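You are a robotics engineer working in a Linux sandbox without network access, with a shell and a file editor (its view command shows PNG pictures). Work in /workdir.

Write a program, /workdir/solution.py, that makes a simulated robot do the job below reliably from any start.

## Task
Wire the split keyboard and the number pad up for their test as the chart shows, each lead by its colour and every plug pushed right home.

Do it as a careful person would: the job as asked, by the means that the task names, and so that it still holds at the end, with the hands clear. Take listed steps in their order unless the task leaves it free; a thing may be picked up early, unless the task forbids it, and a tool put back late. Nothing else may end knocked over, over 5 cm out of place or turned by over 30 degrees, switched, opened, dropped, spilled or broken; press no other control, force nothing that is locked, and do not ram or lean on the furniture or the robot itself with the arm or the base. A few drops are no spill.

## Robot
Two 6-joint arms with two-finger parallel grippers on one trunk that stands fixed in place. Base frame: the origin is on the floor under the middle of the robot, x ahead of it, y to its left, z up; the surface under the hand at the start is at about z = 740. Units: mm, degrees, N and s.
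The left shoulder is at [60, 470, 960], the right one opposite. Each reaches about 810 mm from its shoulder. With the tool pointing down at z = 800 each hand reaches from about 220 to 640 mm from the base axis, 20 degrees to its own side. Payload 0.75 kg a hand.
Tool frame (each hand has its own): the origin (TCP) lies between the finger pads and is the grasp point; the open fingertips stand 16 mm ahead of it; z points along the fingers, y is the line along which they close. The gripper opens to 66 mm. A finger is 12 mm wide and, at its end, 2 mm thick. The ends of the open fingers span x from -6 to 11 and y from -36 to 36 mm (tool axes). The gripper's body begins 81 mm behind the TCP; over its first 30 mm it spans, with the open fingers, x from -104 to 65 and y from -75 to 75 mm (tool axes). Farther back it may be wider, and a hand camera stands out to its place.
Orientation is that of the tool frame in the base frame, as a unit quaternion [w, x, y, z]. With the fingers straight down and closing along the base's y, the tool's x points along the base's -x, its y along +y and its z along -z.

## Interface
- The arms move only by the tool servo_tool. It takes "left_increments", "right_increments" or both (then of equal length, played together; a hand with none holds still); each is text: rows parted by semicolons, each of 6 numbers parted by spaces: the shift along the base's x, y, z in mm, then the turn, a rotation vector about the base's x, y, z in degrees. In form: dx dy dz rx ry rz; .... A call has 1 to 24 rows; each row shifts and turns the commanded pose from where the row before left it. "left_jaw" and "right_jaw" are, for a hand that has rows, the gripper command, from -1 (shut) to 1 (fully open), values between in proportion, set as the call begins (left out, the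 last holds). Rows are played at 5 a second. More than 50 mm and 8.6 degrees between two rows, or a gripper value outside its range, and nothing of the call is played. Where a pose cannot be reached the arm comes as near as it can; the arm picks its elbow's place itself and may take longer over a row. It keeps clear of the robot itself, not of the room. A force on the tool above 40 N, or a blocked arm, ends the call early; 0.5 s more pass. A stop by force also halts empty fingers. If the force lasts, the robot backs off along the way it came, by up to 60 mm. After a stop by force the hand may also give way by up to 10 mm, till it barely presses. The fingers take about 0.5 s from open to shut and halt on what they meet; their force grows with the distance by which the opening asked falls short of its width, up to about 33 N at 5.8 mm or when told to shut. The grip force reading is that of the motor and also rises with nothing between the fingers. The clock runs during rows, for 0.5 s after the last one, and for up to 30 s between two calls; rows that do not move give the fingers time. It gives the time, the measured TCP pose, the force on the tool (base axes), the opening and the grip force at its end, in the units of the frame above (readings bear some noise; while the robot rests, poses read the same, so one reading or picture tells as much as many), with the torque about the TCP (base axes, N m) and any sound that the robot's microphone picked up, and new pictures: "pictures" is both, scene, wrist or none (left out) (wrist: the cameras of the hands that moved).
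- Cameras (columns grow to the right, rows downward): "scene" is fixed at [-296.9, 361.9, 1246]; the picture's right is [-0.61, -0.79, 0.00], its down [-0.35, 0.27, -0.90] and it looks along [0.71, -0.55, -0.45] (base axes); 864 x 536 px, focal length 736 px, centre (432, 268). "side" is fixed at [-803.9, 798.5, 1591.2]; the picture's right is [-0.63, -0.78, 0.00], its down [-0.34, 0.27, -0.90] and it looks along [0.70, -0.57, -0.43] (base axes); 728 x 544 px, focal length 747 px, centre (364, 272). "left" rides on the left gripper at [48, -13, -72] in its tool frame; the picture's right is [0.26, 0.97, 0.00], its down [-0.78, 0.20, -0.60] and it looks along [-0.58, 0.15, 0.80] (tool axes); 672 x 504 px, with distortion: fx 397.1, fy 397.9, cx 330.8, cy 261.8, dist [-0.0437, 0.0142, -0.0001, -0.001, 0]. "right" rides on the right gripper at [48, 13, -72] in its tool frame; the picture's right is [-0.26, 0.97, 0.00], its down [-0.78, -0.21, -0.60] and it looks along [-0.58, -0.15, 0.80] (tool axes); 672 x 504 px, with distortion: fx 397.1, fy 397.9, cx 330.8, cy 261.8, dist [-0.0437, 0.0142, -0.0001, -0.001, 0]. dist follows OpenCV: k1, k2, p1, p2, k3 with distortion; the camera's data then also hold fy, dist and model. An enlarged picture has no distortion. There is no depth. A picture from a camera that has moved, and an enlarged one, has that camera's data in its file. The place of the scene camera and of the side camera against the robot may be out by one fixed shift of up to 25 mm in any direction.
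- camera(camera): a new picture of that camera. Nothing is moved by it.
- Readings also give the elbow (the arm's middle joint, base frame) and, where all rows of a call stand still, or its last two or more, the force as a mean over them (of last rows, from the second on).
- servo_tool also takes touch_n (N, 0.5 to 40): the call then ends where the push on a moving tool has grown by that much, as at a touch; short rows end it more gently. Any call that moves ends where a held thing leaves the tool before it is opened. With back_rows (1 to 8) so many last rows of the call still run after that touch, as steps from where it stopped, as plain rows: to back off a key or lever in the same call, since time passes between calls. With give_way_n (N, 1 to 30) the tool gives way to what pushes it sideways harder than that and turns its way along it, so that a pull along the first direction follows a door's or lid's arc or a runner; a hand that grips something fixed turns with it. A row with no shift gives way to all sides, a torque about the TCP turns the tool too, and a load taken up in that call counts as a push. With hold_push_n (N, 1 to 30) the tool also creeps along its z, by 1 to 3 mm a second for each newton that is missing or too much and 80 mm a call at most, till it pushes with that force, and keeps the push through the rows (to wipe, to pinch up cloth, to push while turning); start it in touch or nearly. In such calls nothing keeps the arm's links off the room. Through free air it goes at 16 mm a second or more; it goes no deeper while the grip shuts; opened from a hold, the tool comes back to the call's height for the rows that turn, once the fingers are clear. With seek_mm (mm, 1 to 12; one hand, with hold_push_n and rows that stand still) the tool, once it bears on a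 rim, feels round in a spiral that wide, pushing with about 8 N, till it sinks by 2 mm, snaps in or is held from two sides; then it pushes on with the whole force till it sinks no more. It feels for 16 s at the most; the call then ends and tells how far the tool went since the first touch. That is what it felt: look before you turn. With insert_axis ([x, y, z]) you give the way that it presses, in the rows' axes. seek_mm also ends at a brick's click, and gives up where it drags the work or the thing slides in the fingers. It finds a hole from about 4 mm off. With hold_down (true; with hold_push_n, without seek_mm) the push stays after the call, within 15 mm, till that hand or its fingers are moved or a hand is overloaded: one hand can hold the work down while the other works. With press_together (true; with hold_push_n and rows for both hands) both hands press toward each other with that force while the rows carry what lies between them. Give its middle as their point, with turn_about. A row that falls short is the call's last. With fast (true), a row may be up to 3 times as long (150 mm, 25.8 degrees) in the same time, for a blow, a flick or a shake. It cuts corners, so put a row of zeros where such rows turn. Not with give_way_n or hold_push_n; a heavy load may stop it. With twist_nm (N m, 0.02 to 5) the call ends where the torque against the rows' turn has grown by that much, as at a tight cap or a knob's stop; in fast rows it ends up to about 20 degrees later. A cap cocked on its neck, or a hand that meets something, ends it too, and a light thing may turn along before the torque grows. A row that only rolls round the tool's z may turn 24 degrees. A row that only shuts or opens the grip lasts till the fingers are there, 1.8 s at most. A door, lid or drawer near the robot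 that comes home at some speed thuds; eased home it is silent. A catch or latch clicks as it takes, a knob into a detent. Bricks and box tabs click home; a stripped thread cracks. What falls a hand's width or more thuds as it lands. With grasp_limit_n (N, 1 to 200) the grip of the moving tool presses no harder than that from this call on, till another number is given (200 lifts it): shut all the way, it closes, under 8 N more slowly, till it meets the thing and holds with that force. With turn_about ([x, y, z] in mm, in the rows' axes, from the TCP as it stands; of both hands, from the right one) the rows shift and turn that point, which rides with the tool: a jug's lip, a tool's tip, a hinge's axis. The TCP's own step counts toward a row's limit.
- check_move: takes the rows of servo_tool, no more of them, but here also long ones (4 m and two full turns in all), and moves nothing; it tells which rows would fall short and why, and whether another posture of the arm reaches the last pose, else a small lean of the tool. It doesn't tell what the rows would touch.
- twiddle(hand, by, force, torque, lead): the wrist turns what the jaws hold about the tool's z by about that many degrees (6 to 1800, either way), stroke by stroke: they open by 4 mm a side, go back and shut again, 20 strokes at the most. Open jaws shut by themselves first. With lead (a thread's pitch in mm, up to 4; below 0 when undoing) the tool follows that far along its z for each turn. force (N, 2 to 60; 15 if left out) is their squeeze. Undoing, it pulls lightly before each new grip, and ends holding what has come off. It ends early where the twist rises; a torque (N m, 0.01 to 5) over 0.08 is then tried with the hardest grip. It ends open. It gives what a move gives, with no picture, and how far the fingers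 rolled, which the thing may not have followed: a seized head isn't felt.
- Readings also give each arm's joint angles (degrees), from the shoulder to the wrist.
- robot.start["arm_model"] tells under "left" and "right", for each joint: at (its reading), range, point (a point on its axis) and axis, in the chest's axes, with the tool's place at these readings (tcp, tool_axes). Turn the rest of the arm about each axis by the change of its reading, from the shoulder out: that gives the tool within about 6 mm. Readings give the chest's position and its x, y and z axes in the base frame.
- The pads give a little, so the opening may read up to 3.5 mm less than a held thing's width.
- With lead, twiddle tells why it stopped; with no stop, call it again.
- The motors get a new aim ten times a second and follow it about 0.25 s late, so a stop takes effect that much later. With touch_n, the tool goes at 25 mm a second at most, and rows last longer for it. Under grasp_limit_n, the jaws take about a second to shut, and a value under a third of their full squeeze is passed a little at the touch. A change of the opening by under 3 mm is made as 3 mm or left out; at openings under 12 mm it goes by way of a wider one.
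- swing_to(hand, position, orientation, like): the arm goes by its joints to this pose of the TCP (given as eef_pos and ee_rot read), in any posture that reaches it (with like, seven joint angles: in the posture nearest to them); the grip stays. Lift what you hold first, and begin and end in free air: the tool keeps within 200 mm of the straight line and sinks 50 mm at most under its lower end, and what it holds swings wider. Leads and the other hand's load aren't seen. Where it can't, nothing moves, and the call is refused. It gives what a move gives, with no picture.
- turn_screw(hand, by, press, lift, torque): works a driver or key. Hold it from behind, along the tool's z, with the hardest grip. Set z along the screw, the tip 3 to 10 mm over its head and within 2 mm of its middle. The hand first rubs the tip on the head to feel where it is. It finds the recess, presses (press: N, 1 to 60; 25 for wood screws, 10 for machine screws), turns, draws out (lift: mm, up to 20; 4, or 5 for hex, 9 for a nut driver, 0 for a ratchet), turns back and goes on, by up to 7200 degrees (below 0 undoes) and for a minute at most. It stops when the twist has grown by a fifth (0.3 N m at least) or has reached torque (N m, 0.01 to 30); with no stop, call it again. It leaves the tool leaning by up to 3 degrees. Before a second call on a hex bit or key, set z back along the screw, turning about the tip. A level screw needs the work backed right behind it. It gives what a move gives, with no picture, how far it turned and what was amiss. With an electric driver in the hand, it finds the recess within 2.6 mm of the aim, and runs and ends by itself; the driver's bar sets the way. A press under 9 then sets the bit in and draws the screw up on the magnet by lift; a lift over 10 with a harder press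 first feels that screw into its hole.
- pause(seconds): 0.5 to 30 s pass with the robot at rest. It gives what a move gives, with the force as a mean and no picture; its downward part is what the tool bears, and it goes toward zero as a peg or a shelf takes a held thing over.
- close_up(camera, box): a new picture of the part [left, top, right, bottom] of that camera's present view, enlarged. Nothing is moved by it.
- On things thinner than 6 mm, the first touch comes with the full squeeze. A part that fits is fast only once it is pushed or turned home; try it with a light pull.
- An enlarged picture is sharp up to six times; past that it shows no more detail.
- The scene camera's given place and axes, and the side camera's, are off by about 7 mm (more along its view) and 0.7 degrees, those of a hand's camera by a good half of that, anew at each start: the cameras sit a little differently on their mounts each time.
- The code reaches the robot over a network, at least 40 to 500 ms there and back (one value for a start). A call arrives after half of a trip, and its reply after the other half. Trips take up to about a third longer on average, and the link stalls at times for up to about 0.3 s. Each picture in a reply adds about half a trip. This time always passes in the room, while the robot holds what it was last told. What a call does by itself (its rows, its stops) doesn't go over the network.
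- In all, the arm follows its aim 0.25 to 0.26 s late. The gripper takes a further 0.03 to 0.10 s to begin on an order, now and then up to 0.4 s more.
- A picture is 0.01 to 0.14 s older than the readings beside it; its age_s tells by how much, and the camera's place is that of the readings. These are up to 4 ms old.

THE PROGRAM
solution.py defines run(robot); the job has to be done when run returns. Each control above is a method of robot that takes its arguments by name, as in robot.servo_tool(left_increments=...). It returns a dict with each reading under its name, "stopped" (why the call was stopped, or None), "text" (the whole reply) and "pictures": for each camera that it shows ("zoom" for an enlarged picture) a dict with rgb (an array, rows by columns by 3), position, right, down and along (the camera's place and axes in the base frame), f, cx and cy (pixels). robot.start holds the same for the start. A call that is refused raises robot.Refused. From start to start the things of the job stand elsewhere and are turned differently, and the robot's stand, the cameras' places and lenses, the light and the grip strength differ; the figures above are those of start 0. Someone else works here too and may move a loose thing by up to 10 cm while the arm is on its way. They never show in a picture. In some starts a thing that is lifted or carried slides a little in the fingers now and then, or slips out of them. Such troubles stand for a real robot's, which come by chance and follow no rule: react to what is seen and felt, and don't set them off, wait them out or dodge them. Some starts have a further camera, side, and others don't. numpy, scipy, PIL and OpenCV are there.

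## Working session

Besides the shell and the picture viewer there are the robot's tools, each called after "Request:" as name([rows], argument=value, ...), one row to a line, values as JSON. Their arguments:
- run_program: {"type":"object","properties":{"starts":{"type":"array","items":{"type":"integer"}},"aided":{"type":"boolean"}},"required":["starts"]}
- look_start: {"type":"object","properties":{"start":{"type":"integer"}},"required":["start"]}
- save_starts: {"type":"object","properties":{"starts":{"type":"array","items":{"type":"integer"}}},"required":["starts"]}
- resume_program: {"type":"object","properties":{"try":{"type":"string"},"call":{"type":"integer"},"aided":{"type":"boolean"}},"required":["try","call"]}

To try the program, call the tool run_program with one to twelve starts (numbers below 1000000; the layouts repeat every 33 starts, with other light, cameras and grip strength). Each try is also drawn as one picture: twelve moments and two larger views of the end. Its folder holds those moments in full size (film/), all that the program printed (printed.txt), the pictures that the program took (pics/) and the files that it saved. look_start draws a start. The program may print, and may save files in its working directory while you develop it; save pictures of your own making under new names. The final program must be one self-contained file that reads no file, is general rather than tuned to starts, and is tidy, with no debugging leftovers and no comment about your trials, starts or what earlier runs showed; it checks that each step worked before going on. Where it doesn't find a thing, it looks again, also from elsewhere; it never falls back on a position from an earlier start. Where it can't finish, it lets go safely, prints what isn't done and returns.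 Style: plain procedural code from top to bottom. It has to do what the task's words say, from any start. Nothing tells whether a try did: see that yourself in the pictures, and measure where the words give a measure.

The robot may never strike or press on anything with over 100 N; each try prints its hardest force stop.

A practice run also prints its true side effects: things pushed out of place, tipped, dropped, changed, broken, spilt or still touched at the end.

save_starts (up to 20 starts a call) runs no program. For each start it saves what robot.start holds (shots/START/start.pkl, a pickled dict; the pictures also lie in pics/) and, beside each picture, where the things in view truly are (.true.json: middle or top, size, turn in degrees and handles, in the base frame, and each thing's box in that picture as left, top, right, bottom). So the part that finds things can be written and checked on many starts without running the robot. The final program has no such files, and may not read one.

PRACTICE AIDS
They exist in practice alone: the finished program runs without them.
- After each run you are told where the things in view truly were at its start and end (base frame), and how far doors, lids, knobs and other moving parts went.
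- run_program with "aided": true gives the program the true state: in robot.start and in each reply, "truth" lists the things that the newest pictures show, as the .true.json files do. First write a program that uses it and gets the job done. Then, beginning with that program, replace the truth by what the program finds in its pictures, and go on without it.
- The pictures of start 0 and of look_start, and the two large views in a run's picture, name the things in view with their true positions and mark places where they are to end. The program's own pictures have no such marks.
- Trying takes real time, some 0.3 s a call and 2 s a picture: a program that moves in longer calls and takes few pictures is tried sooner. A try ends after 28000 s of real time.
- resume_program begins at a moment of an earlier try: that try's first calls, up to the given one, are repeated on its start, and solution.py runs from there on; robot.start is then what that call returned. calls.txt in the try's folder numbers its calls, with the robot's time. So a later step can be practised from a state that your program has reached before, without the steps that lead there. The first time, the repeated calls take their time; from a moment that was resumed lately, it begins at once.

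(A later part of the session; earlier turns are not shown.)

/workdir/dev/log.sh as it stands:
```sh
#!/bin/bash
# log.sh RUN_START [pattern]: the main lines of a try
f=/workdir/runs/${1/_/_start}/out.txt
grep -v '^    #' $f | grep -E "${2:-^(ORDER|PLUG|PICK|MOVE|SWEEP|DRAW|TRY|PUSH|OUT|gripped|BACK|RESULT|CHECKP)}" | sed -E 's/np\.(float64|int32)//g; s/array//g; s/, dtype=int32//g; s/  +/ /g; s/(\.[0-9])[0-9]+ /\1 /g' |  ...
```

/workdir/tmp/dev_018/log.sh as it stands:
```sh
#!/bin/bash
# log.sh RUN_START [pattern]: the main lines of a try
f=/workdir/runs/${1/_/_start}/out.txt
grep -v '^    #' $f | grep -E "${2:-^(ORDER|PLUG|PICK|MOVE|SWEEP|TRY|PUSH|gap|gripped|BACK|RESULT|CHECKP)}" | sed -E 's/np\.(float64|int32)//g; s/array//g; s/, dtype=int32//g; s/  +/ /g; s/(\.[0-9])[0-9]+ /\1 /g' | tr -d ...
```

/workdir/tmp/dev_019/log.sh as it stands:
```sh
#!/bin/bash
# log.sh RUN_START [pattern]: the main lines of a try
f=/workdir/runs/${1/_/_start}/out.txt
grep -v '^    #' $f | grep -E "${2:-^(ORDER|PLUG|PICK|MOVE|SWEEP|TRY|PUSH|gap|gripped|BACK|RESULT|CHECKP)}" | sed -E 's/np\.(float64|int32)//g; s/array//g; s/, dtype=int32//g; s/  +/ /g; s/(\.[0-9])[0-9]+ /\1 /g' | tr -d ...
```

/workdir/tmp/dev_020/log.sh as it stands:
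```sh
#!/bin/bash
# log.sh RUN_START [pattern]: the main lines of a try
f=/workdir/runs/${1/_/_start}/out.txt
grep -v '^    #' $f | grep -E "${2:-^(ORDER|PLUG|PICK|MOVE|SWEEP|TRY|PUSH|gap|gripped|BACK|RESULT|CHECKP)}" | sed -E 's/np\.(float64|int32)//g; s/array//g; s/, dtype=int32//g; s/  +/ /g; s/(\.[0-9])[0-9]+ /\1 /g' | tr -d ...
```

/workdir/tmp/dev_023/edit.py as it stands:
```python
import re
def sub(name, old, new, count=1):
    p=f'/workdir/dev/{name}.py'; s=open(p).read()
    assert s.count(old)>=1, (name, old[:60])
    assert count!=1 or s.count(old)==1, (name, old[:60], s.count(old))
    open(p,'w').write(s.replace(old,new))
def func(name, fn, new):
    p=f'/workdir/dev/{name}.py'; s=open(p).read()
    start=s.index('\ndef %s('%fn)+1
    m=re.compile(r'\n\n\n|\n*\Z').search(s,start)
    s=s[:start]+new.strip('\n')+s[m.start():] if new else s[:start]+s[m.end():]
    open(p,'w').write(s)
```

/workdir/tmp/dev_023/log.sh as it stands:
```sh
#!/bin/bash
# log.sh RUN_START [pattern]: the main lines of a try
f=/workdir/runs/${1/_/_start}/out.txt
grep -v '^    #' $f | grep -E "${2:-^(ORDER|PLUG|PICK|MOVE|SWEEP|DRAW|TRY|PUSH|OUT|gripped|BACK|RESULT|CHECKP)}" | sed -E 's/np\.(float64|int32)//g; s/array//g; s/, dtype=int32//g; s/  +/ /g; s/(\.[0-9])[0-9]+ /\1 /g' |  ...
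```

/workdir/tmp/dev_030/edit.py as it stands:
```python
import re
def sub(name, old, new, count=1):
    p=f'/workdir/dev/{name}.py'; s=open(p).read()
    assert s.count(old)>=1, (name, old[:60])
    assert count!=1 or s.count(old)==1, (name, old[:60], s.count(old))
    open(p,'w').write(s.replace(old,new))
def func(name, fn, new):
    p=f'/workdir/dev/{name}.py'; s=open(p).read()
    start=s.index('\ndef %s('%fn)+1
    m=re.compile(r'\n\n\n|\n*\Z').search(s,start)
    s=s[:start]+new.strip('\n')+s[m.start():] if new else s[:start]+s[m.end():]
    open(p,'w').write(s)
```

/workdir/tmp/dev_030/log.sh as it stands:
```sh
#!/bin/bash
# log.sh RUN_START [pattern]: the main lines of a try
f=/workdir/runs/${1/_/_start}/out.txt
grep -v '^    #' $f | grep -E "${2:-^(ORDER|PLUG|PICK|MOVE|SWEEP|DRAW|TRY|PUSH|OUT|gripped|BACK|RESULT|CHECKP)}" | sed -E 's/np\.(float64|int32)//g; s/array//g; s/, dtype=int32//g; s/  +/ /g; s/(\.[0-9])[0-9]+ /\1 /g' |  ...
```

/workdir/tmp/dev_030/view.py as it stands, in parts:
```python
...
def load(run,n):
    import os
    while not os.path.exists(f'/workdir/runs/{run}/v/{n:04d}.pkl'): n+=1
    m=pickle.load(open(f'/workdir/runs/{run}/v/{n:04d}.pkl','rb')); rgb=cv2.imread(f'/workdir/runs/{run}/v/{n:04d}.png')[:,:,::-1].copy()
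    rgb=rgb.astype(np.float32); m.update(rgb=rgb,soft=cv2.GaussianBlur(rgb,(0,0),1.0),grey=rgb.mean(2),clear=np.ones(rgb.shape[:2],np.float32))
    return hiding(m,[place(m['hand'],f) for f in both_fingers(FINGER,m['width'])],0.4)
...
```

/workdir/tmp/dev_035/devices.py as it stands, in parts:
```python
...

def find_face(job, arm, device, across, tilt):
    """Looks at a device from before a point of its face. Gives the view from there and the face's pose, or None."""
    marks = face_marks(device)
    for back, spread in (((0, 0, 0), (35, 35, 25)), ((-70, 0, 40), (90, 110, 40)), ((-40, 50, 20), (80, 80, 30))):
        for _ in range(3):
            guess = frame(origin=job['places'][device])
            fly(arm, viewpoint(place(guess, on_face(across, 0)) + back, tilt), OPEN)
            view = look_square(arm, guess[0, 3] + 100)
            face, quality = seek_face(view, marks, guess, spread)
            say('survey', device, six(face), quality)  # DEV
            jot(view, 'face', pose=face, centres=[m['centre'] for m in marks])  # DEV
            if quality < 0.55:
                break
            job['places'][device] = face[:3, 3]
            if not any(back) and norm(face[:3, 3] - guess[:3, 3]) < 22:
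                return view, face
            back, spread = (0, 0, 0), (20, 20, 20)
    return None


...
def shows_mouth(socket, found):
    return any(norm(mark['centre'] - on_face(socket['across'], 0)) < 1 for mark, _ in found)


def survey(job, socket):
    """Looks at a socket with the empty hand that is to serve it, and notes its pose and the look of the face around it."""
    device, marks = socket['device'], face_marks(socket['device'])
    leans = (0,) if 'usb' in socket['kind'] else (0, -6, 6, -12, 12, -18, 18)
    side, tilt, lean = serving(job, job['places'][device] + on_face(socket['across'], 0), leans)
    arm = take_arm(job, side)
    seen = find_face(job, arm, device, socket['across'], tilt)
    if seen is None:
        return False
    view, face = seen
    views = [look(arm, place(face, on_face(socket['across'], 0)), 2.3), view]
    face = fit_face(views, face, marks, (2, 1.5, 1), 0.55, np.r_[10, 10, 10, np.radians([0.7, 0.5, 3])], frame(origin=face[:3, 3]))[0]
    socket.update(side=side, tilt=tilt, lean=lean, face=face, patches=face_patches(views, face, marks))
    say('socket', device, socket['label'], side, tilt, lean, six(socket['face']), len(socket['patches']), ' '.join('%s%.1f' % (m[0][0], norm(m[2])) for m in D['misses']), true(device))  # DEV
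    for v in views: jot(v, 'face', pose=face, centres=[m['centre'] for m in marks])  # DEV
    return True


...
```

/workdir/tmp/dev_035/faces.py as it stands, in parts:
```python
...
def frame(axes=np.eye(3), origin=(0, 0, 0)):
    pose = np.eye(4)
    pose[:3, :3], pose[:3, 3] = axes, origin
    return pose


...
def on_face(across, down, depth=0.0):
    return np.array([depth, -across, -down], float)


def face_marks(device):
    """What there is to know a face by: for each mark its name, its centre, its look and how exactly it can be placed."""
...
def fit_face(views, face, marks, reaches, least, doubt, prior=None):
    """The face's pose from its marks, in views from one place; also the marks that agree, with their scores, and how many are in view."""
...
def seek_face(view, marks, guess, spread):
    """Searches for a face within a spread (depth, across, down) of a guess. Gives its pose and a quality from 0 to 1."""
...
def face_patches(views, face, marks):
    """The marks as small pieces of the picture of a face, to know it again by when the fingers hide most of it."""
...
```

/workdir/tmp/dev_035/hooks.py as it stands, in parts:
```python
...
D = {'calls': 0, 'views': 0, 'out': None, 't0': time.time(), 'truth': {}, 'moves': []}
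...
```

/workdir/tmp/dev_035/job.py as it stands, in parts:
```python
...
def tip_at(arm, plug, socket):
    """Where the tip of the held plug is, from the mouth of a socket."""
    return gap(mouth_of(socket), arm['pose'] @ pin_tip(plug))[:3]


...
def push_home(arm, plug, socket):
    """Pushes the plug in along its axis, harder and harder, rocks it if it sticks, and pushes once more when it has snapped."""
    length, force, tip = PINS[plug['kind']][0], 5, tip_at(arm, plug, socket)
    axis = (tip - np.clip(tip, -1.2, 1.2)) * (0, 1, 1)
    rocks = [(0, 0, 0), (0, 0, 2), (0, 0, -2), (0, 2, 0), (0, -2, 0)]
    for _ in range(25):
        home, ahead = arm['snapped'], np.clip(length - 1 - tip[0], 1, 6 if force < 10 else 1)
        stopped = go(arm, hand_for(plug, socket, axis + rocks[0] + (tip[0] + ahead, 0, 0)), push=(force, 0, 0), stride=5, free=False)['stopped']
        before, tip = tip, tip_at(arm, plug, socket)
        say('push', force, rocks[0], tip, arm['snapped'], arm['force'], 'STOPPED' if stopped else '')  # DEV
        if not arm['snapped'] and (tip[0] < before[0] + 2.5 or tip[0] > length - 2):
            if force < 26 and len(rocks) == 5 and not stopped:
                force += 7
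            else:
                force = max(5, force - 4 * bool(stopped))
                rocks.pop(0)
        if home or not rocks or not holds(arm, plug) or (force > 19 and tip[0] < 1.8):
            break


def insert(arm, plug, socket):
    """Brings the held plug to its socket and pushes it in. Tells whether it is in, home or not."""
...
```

```bash
cd /workdir/dev; cat > /tmp/e1.py <<'E'
from edit import *
sub('devices', '''def find_face(job, arm, device, across, tilt):
    """Looks at a device from before a point of its face. Gives the view from there and the face's pose, or None."""
    marks = face_marks(device)
''', '''def bare_marks(job, device):
    """The marks of a face, less the mouths that have a plug in them."""
    taken = [on_face(socket['across'], 0) for socket in job['sockets'] if socket['device'] == device and socket['filled']]
    return [mark for mark in face_marks(device) if all(norm(mark['centre'] - mouth) > 1 for mouth in taken)]


def find_face(job, arm, device, across, tilt):
    """Looks at a device from before a point of its face. Gives the view from there and the face's pose, or None."""
    marks = bare_marks(job, device)
''')
sub('devices', '''    device, marks = socket['device'], face_marks(socket['device'])
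''', '''    device, marks = socket['device'], bare_marks(job, socket['device'])
''')
sub('devices', '''    face = fit_face(views, face, marks, (2, 1.5, 1), 0.55, np.r_[10, 10, 10, np.radians([0.7, 0.5, 3])], frame(origin=face[:3, 3]))[0]
    socket.update(side=side, tilt=tilt, lean=lean, face=face, patches=face_patches(views, face, marks))
''', '''    face, found, _ = fit_face(views, face, marks, (2, 1.5, 1), 0.55, np.r_[10, 10, 10, np.radians([0.7, 0.5, 3])], frame(origin=face[:3, 3]))
    socket.update(side=side, tilt=tilt, lean=lean, face=face)
    if 'patches' not in socket or shows_mouth(socket, found):
        socket['patches'] = face_patches(views, face, marks)
''')
sub('job', '''        before, tip = tip, tip_at(arm, plug, socket)
''', '''        before, tip = tip, tip_at(arm, plug, socket)
        if tip[0] > length + 3:  # the keyboard has slid
            axis[1] = tip[1]
''')
E
PYTHONPATH=. python /tmp/e1.py; cd ..; cat > /tmp/f4.py <<'E'
import sys,glob; sys.path.insert(0,'/workdir/dev')
from view import *
import hooks,re; hooks.D['out']=open('/dev/null','w')
rng=np.random.default_rng(0)
import collections
R=collections.defaultdict(list)
for d in sorted(glob.glob('runs/036_*'))[:8]:
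    run=d.split('/')[1]
    L=open(d+'/out.txt').read().split('\n')
    # last round: views of the 'again' looks
    ms=[(n,m) for n,tag,m in marks(run) if tag=='face']
    cps=[(int(l.split()[1]),l.split(None,3)[2],l.split(None,3)[3]) for l in L if l.startswith('CHECKPOINT')][-10:]
    for c,colour,device in cps:
        cand=[(n,m) for n,m in ms if c<n<=c+6]
        cand=[(n,m) for n,m in cand if pickle.load(open(f'{d}/v/{n:04d}.pkl','rb'))['focal'][0]<500][:1]
        for n,m in cand:
            v=load(run,n); mk=[k for k in face_marks(device) if k['name']!='mouth']
            f,q=seek_face(v,mk,frame(origin=m['pose'][:3,3]+rng.uniform(-12,12,3)*(1,1,0.4)),(35,35,25))
            R[colour,device].append('%.2f/%.0f'%(q,norm(f[:3,3]-m['pose'][:3,3])))
for k in R: print(k,*R[k])
E
python /tmp/f4.py
```

```text
('black', 'supply') 0.82/0 0.82/0 0.82/0 0.82/0 0.82/0 0.81/0 0.81/0 0.81/0
('black', 'tester') 0.59/0 0.54/0 0.54/0 0.54/0 0.59/0 0.54/0 0.58/0 0.58/0
('white', 'tester') 0.54/0 0.36/5 0.43/3 0.32/2 0.50/0 0.37/6 0.46/4 0.30/5
('white', 'microphone') 0.82/0 0.82/0 0.82/0 0.82/0 0.82/0 0.82/0 0.81/0 0.81/0
('yellow', 'tester') 0.69/0 0.68/0 0.68/0 0.66/1 0.69/0 0.67/1 0.68/0 0.64/0
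('yellow', 'number pad') 0.76/0 0.51/0 0.80/0 0.73/0 0.75/0 0.49/0 0.75/0 0.73/0
('blue', 'tester') 0.55/0 0.63/0 0.40/1 0.43/4 0.55/0 0.31/2 0.64/0 0.57/0
('blue', 'left half') 0.89/1 0.87/2 0.76/3 0.31/64 0.89/0 0.87/0 0.89/0 0.84/0
('red', 'right half') 0.73/0 0.72/1 0.51/19 0.72/1 0.72/1 0.71/1 0.73/1 0.73/1
('red', 'left half') 0.89/1 0.83/1 0.84/1 0.24/7 0.83/1 0.84/1 0.84/1 0.81/1
```

```bash
cd /workdir; grep -B42 -A3 "^TRY.*False" runs/036_start156/out.txt | grep -v "^    #" | cut -c1-170; grep -A30 "^TRY.*False" runs/036_start156/out.txt | grep -v "^    #" | cut -c1-150 | tail -12; echo; grep -A22 "passed its limit" runs/036_start141/out.txt | grep -v "^    #" | cut -c1-150
```

```text
gripped 13.70 True [-14.61   1.08  16.99  -2.16  21.18  -0.19]
held [-17.96  -0.06  20.26  -0.24  24.2    0.88] 0.40
carried [ 0.59 -0.84 -2.  ]
held [-15.04   0.15  17.65   0.51  24.89  -3.17] 0.39
face [ 4.15 -1.75 -0.41  0.1  -0.12 -0.03] 5 4 wwwm 0.17 
touch [ 5.22 10.29  4.58] [ 5.22 -1.51  4.58] [ 1.5 -1.5 -2. ]
held [-15.66   0.29  17.96  -0.42  20.59   0.4 ] 0.44
face [-0.01  0.34  0.27 -0.05 -0.03 -0.02] 4 3 www 0.77 
ready [0.  0.  0.4] [-3.48 -0.27  0.2 ]
feel 0 [-0.15 -0.65  0.59] [-9.6  0.   2. ]
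feel 1 [ 2.42 -0.74  2.02] [-9.5 -2.1  1.2]
push 5 (0, 0, 0) [ 9.46 -3.15  2.94] False [-11.3  -2.5   3.3] 
push 5 (0, 0, 0) [10.8  -1.87  0.11] False [-20.8  -1.8   6.3] 
push 12 (0, 0, 0) [10.79 -1.84  0.12] False [-6.8 -1.2 -0.6] 
push 19 (0, 0, 0) [10.9  -1.96  0.23] False [-11.6   0.4  -2. ] 
push 26 (0, 0, 0) [11.33 -1.83  0.52] False [-26.2  -1.3   1.2] 
push 26 (0, 0, 2) [11.21 -1.94  0.52] False [-22.5  -0.9  -3.7] 
push 26 (0, 0, -2) [13.13 -1.83  1.15] False [-25.9  -0.7   7.1] 
push 26 (0, 2, 0) [13.05 -1.67  0.94] False [-34.8  -3.7   1.5] 
push 26 (0, -2, 0) [13.56 -1.74  0.82] False [-33.2   0.1   6.6] 
TRY large jack microphone right 20 home False [13.56 -1.74  0.82]
true  T[466.0, -304.0, 780.0]/-90.0/90 [436.0, -451.0, 779.0]/90.0/90
true  T[466.0, -304.0, 780.0]/-90.0/90 [436.0, -451.0, 779.0]/90.0/90
held [-12.41   0.1   17.29  -1.14  21.18   0.28] 0.45
face [-5.3   0.91  0.38 -0.18  0.01 -0.06] 5 4 wwwm 0.30 
touch [ 9.03 13.47  4.74] [9.03 1.67 4.74] [-4.6 -0.2  4.1]
held [-12.21   0.12  17.1   -1.32  21.6    0.24] 0.47
face [-0.02 -0.11  1.69 -0.01  0.01 -0.04] 5 2 ww 1.01 
held [-12.1    0.15  16.99  -1.18  21.82   0.22] 0.47
face [-0.01 -0.49  1.78 -0.    0.02 -0.02] 4 2 ww 1.07 
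held [-12.15   0.14  17.03  -1.31  21.74   0.2 ] 0.48
face [-0.02  0.19  1.81 -0.01  0.01 -0.03] 5 2 ww 1.01 
put -4 [ 0.19  0.1  -0.02]
again microphone OUT [-13.03   2.95   5.52   0.11   0.12   0.13] 17 17 

push 19 (0, 0, 0) [32.95 14.02  0.96] True [ 5.9 -3.8  2.9] STOPPED
TRY small jack right half left 20 home True [32.95 14.02  0.96]
again right half LINK [ 0.01  5.65 10.03 -0.16  0.06  0.  ] 0 5 T[623.0, 238.0, 786.0]/90.0/0
offsets left [ 0.06 -0.01 -0.02 -4.05  1.06 -0.95]
survey right half [572.68 250.76 781.86  -0.01   0.     0.12] 0.51
offsets left [ 0.07 -0.01 -0.02 -4.1   1.09 -0.91]
survey right half [603.59 249.38 754.2    0.22  -0.12   5.13] 0.53
offsets left [ 0.1  -0.02 -0.04 -4.19  1.14 -0.85]
survey right half [580.13 252.26 775.38  -0.08  -0.     1.04] 0.40
RESULT red right half True
CHECKPOINT 634 red left half
again left half LINK [ 0.57  0.28  0.36  0.48 -0.55  0.01] 6 7 T[623.0, 75.0, 786.0]/90.0/0
OUT None 0
```

```bash
cd /workdir; python dev/view.py 036_141:629,631,633 3 600; cat > /tmp/f5.py <<'E'
import sys; sys.path.insert(0,'/workdir/dev')
from view import *
run='036_start141'
M=[m for m in face_marks('right half') if m['name']!='mouth']
for n in (629,631,633):
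    v=load(run,n)
    f,q=seek_face(v,M,frame(origin=(555,236,779)),(35,35,25))
    fit_face([v],f,M,(1,),0.1,np.r_[0.01,0.01,0.01,np.radians([0.01]*3)])
    print(v['n'],'%s %.2f %s'%(six(f).round(1),q,' '.join('%s%.2f'%(m[0][0],m[3]) for m in D['misses'])))
E
python /tmp/f5.py
```

```text
630 [572.7 250.8 781.8  -0.    0.    0.1] 0.51 w0.80 s0.98
632 [573.5 250.  780.9   0.2  -0.2   0.5] 0.73 w0.70 s0.91 s0.96
634 [572.3 249.7 781.2  -0.1  -0.2   0.5] 0.77 w0.78 s0.94 s0.96
```

View /workdir/tmp/m.png

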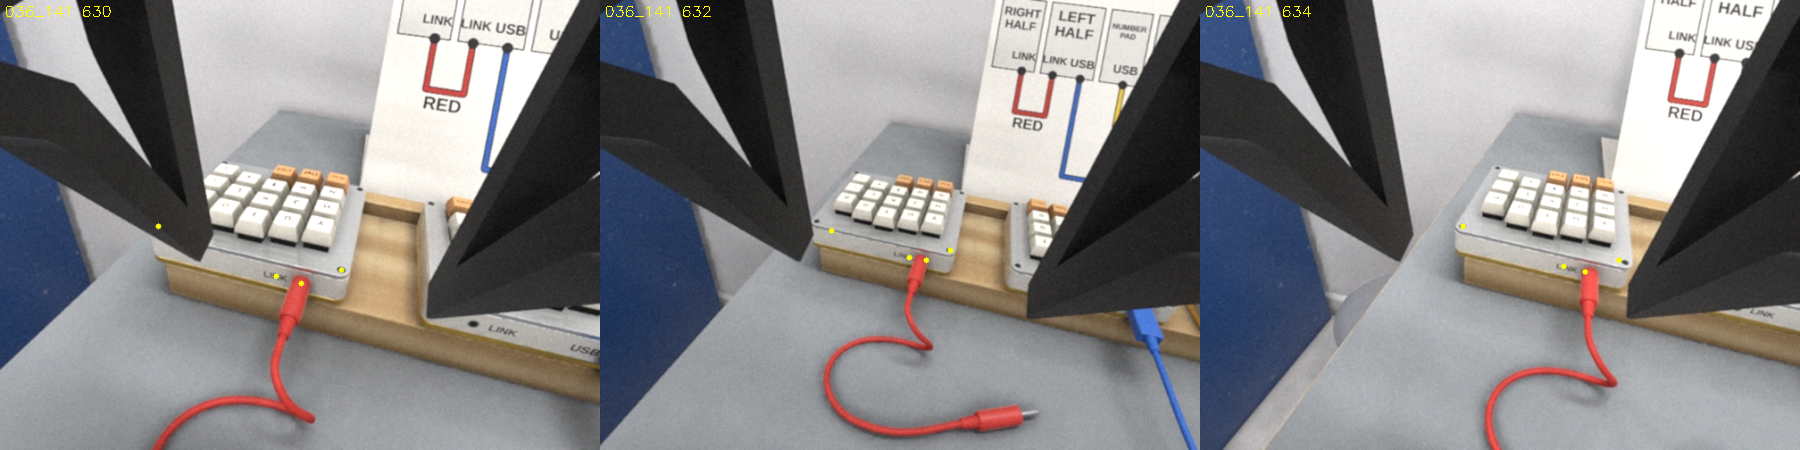

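```bash
cd /workdir; ls runs/036_start144/cp_* | tr '\n' ' '; echo /workdir/runs/036_start144/cp_0531_blue_left_half.pkl > tmp/resume.txt; cat tmp/only.txt
```

```text
runs/036_start144/cp_0129_black_supply.pkl runs/036_start144/cp_0190_black_tester.pkl runs/036_start144/cp_0235_white_tester.pkl runs/036_start144/cp_0298_white_microphone.pkl runs/036_start144/cp_0360_yellow_tester.pkl runs/036_start144/cp_0401_yellow_number_pad.pkl runs/036_start144/cp_0472_blue_tester.pkl runs/036_start144/cp_0531_blue_left_half.pkl runs/036_start144/cp_0586_red_right_half.pkl runs/036_start144/cp_0628_red_left_half.pkl runs/036_start144/cp_0639_black_supply.pkl runs/036_start144/cp_0643_black_tester.pkl runs/036_start144/cp_0646_white_tester.pkl runs/036_start144/cp_0649_white_microphone.pkl runs/036_start144/cp_0652_yellow_tester.pkl runs/036_start144/cp_0655_yellow_number_pad.pkl runs/036_start144/cp_0658_blue_tester.pkl runs/036_start144/cp_0661_blue_left_half.pkl runs/036_start144/cp_0673_red_right_half.pkl runs/036_start144/cp_0676_red_left_half.pkl 
```

Request:
resume_program(try="036_start144", call=531, aided=true)

```text
start 144: the program ran to its end; ended at 965 s after 176 calls; force stops 0; side effects: none; picture: runs/037_start144/film.png
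truly, at the start (base frame, mm): red test lead middle [411.0, 101.0, 744.0]; red small jack plug middle [392.0, 254.0, 745.0], turned 4.0 degrees; red small jack plug middle [429.0, -52.0, 745.0], turned -176.0 degrees; blue test lead middle [295.0, -89.0, 742.0]; blue narrow usb plug middle [302.0, 151.0, 744.0], turned -2.0 degrees; yellow test lead middle [397.0, 104.0, 743.0]; yellow narrow usb plug middle [455.0, 259.0, 744.0], turned -21.0 degrees; yellow wide usb plug middle [338.0, -51.0, 745.0], turned 159.0 degrees; white test lead middle [420.0, -388.0, 743.0]; white large jack plug middle [397.0, -223.0, 747.0], turned 8.0 degrees; white large jack plug middle [446.0, -553.0, 747.0], turned -172.0 degrees; black test lead middle [392.0, -304.0, 743.0]; black power plug middle [365.0, -129.0, 746.0], turned 9.0 degrees; black power plug middle [420.0, -479.0, 746.0], turned -171.0 degrees; left keyboard half middle [500.0, 77.0, 785.0], turned 86.0 degrees; number pad middle [522.0, -55.0, 786.0], turned 91.0 degrees
truly, at the end (base frame, mm): red test lead middle [366.0, 161.0, 761.0]; red small jack plug middle [441.0, 194.0, 778.0], turned -90.0 degrees; red small jack plug middle [441.0, 112.0, 778.0], turned 94.0 degrees; blue test lead middle [335.0, -81.0, 757.0]; blue narrow usb plug middle [437.0, 42.0, 777.0], turned -91.0 degrees; blue wide usb plug middle [455.0, -206.0, 780.0], turned -90.0 degrees; yellow test lead middle [369.0, -111.0, 762.0]; yellow narrow usb plug middle [455.0, -65.0, 780.0], turned -90.0 degrees; yellow wide usb plug middle [455.0, -158.0, 780.0], turned -90.0 degrees; white test lead middle [396.0, -316.0, 765.0]; white large jack plug middle [466.0, -254.0, 780.0], turned -90.0 degrees; white large jack plug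 middle [466.0, -397.0, 780.0], turned 92.0 degrees; black test lead middle [374.0, -399.0, 765.0]; black power plug middle [456.0, -302.0, 780.0], turned -90.0 degrees; black power plug middle [456.0, -497.0, 780.0], turned -91.0 degrees; right keyboard half middle [505.0, 229.0, 785.0], turned 90.0 degrees
```

```bash
cd /workdir; echo /workdir/runs/036_start144/cp_0628_red_left_half.pkl > tmp/resume.txt
```

```text
(no output)
```

Request:
resume_program(try="036_start144", call=628, aided=true)

```text
start 144: the program ran to its end; ended at 997 s after 107 calls; force stops 1, the hardest at 40 N; side effects: none; picture: runs/038_start144/film.png
truly, at the start (base frame, mm): red test lead middle [411.0, 101.0, 744.0]; red small jack plug middle [392.0, 254.0, 745.0], turned 4.0 degrees; red small jack plug middle [429.0, -52.0, 745.0], turned -176.0 degrees; blue test lead middle [295.0, -89.0, 742.0]; blue narrow usb plug middle [302.0, 151.0, 744.0], turned -2.0 degrees; yellow test lead middle [397.0, 104.0, 743.0]; yellow narrow usb plug middle [455.0, 259.0, 744.0], turned -21.0 degrees; yellow wide usb plug middle [338.0, -51.0, 745.0], turned 159.0 degrees; white test lead middle [420.0, -388.0, 743.0]; white large jack plug middle [397.0, -223.0, 747.0], turned 8.0 degrees; white large jack plug middle [446.0, -553.0, 747.0], turned -172.0 degrees; black test lead middle [392.0, -304.0, 743.0]; black power plug middle [365.0, -129.0, 746.0], turned 9.0 degrees; black power plug middle [420.0, -479.0, 746.0], turned -171.0 degrees; left keyboard half middle [500.0, 77.0, 785.0], turned 86.0 degrees; number pad middle [522.0, -55.0, 786.0], turned 91.0 degrees
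truly, at the end (base frame, mm): red test lead middle [403.0, 169.0, 761.0]; red small jack plug middle [441.0, 194.0, 778.0], turned -90.0 degrees; red small jack plug middle [459.0, 123.0, 780.0], turned 91.0 degrees; blue test lead middle [345.0, -77.0, 758.0]; blue narrow usb plug middle [455.0, 53.0, 779.0], turned -90.0 degrees; blue wide usb plug middle [455.0, -206.0, 780.0], turned -90.0 degrees; yellow test lead middle [369.0, -111.0, 762.0]; yellow narrow usb plug middle [455.0, -65.0, 780.0], turned -90.0 degrees; yellow wide usb plug middle [455.0, -158.0, 780.0], turned -90.0 degrees; white test lead middle [396.0, -316.0, 765.0]; white large jack plug middle [466.0, -254.0, 780.0], turned -90.0 degrees; white large jack plug middle [466.0, -397.0, 780.0], turned 92.0 degrees; black test lead middle [374.0, -399.0, 765.0]; black power plug middle [456.0, -302.0, 780.0], turned -90.0 degrees; black power plug middle [456.0, -497.0, 780.0], turned -91.0 degrees; right keyboard half middle [505.0, 229.0, 785.0], turned 90.0 degrees
```

```bash
cd /workdir; dev/log.sh 038_144 '^(again left|survey|socket|OUT|TRY|RESULT (red|blue))' 150 | head -30; rm -rf runs/03[678]*/pics runs/032*/v tmp/resume.txt
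```

```text
again left half LINK [ -1.5 -13.6 7.0 0.1 0.1 2. ] 2 8 T[523.0, 88.0, 786.0]/90.0/0
survey left half [471.0 94.8 779.8 -0.7 0.2 2.08] 0.88
socket left half LINK left 20 0 [471.1 94.6 780.0 -0.1 -0.0 2.59] 7 w0.3 w0.2 m0.0 s0.1 s0.1 T[523.0, 88.0, 786.0]/90.0/0
again left half LINK [-0.4 -0.1 0.0 -0.8 0.0 -0.7 ] 7 7 T[523.0, 88.0, 786.0]/90.0/0
OUT None 0
TRY small jack left half left 20 home True [15.1 -0.1 1.03]
again left half LINK [-1.9 -1.2 -0.1 -0.0 -0.0 -0.09] 6 7 T[523.0, 88.0, 786.0]/90.0/0
OUT -0.6 0.60
RESULT red left half True
OUT -1.3 -0.47
OUT -1.2 -0.51
OUT -0.3 0.42
OUT -0.3 0.48
OUT -0.3 0.46
OUT -0.6 0.21
OUT -0.5 0.45
RESULT blue tester True
again left half USB [ 0.0 -6.3 7.0 0.6 0.2 -0. ] 0 7 T[523.0, 88.0, 786.0]/90.0/0
survey left half [467.6 92.4 779.3 -1.7 0.4 0.88] 0.84
socket left half USB left 20 0 [467.9 92.2 779.1 -1.0 0.0 1.49] 8 w0.4 w0.2 s0.2 s0.1 T[523.0, 88.0, 786.0]/90.0/0
again left half USB [-0.7 0.1 0.5 -0.2 0.0 -0.28] 6 8 T[523.0, 88.0, 786.0]/90.0/0
OUT -0.3 0.60
RESULT blue left half True
OUT -0.6 0.29
RESULT red right half True
again left half LINK [-1.1 -2.0 -0.5 -0.2 -0.0 -0.26] 6 7 T[523.0, 88.0, 786.0]/90.0/0
OUT -0.6 0.22
RESULT red left half True
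```

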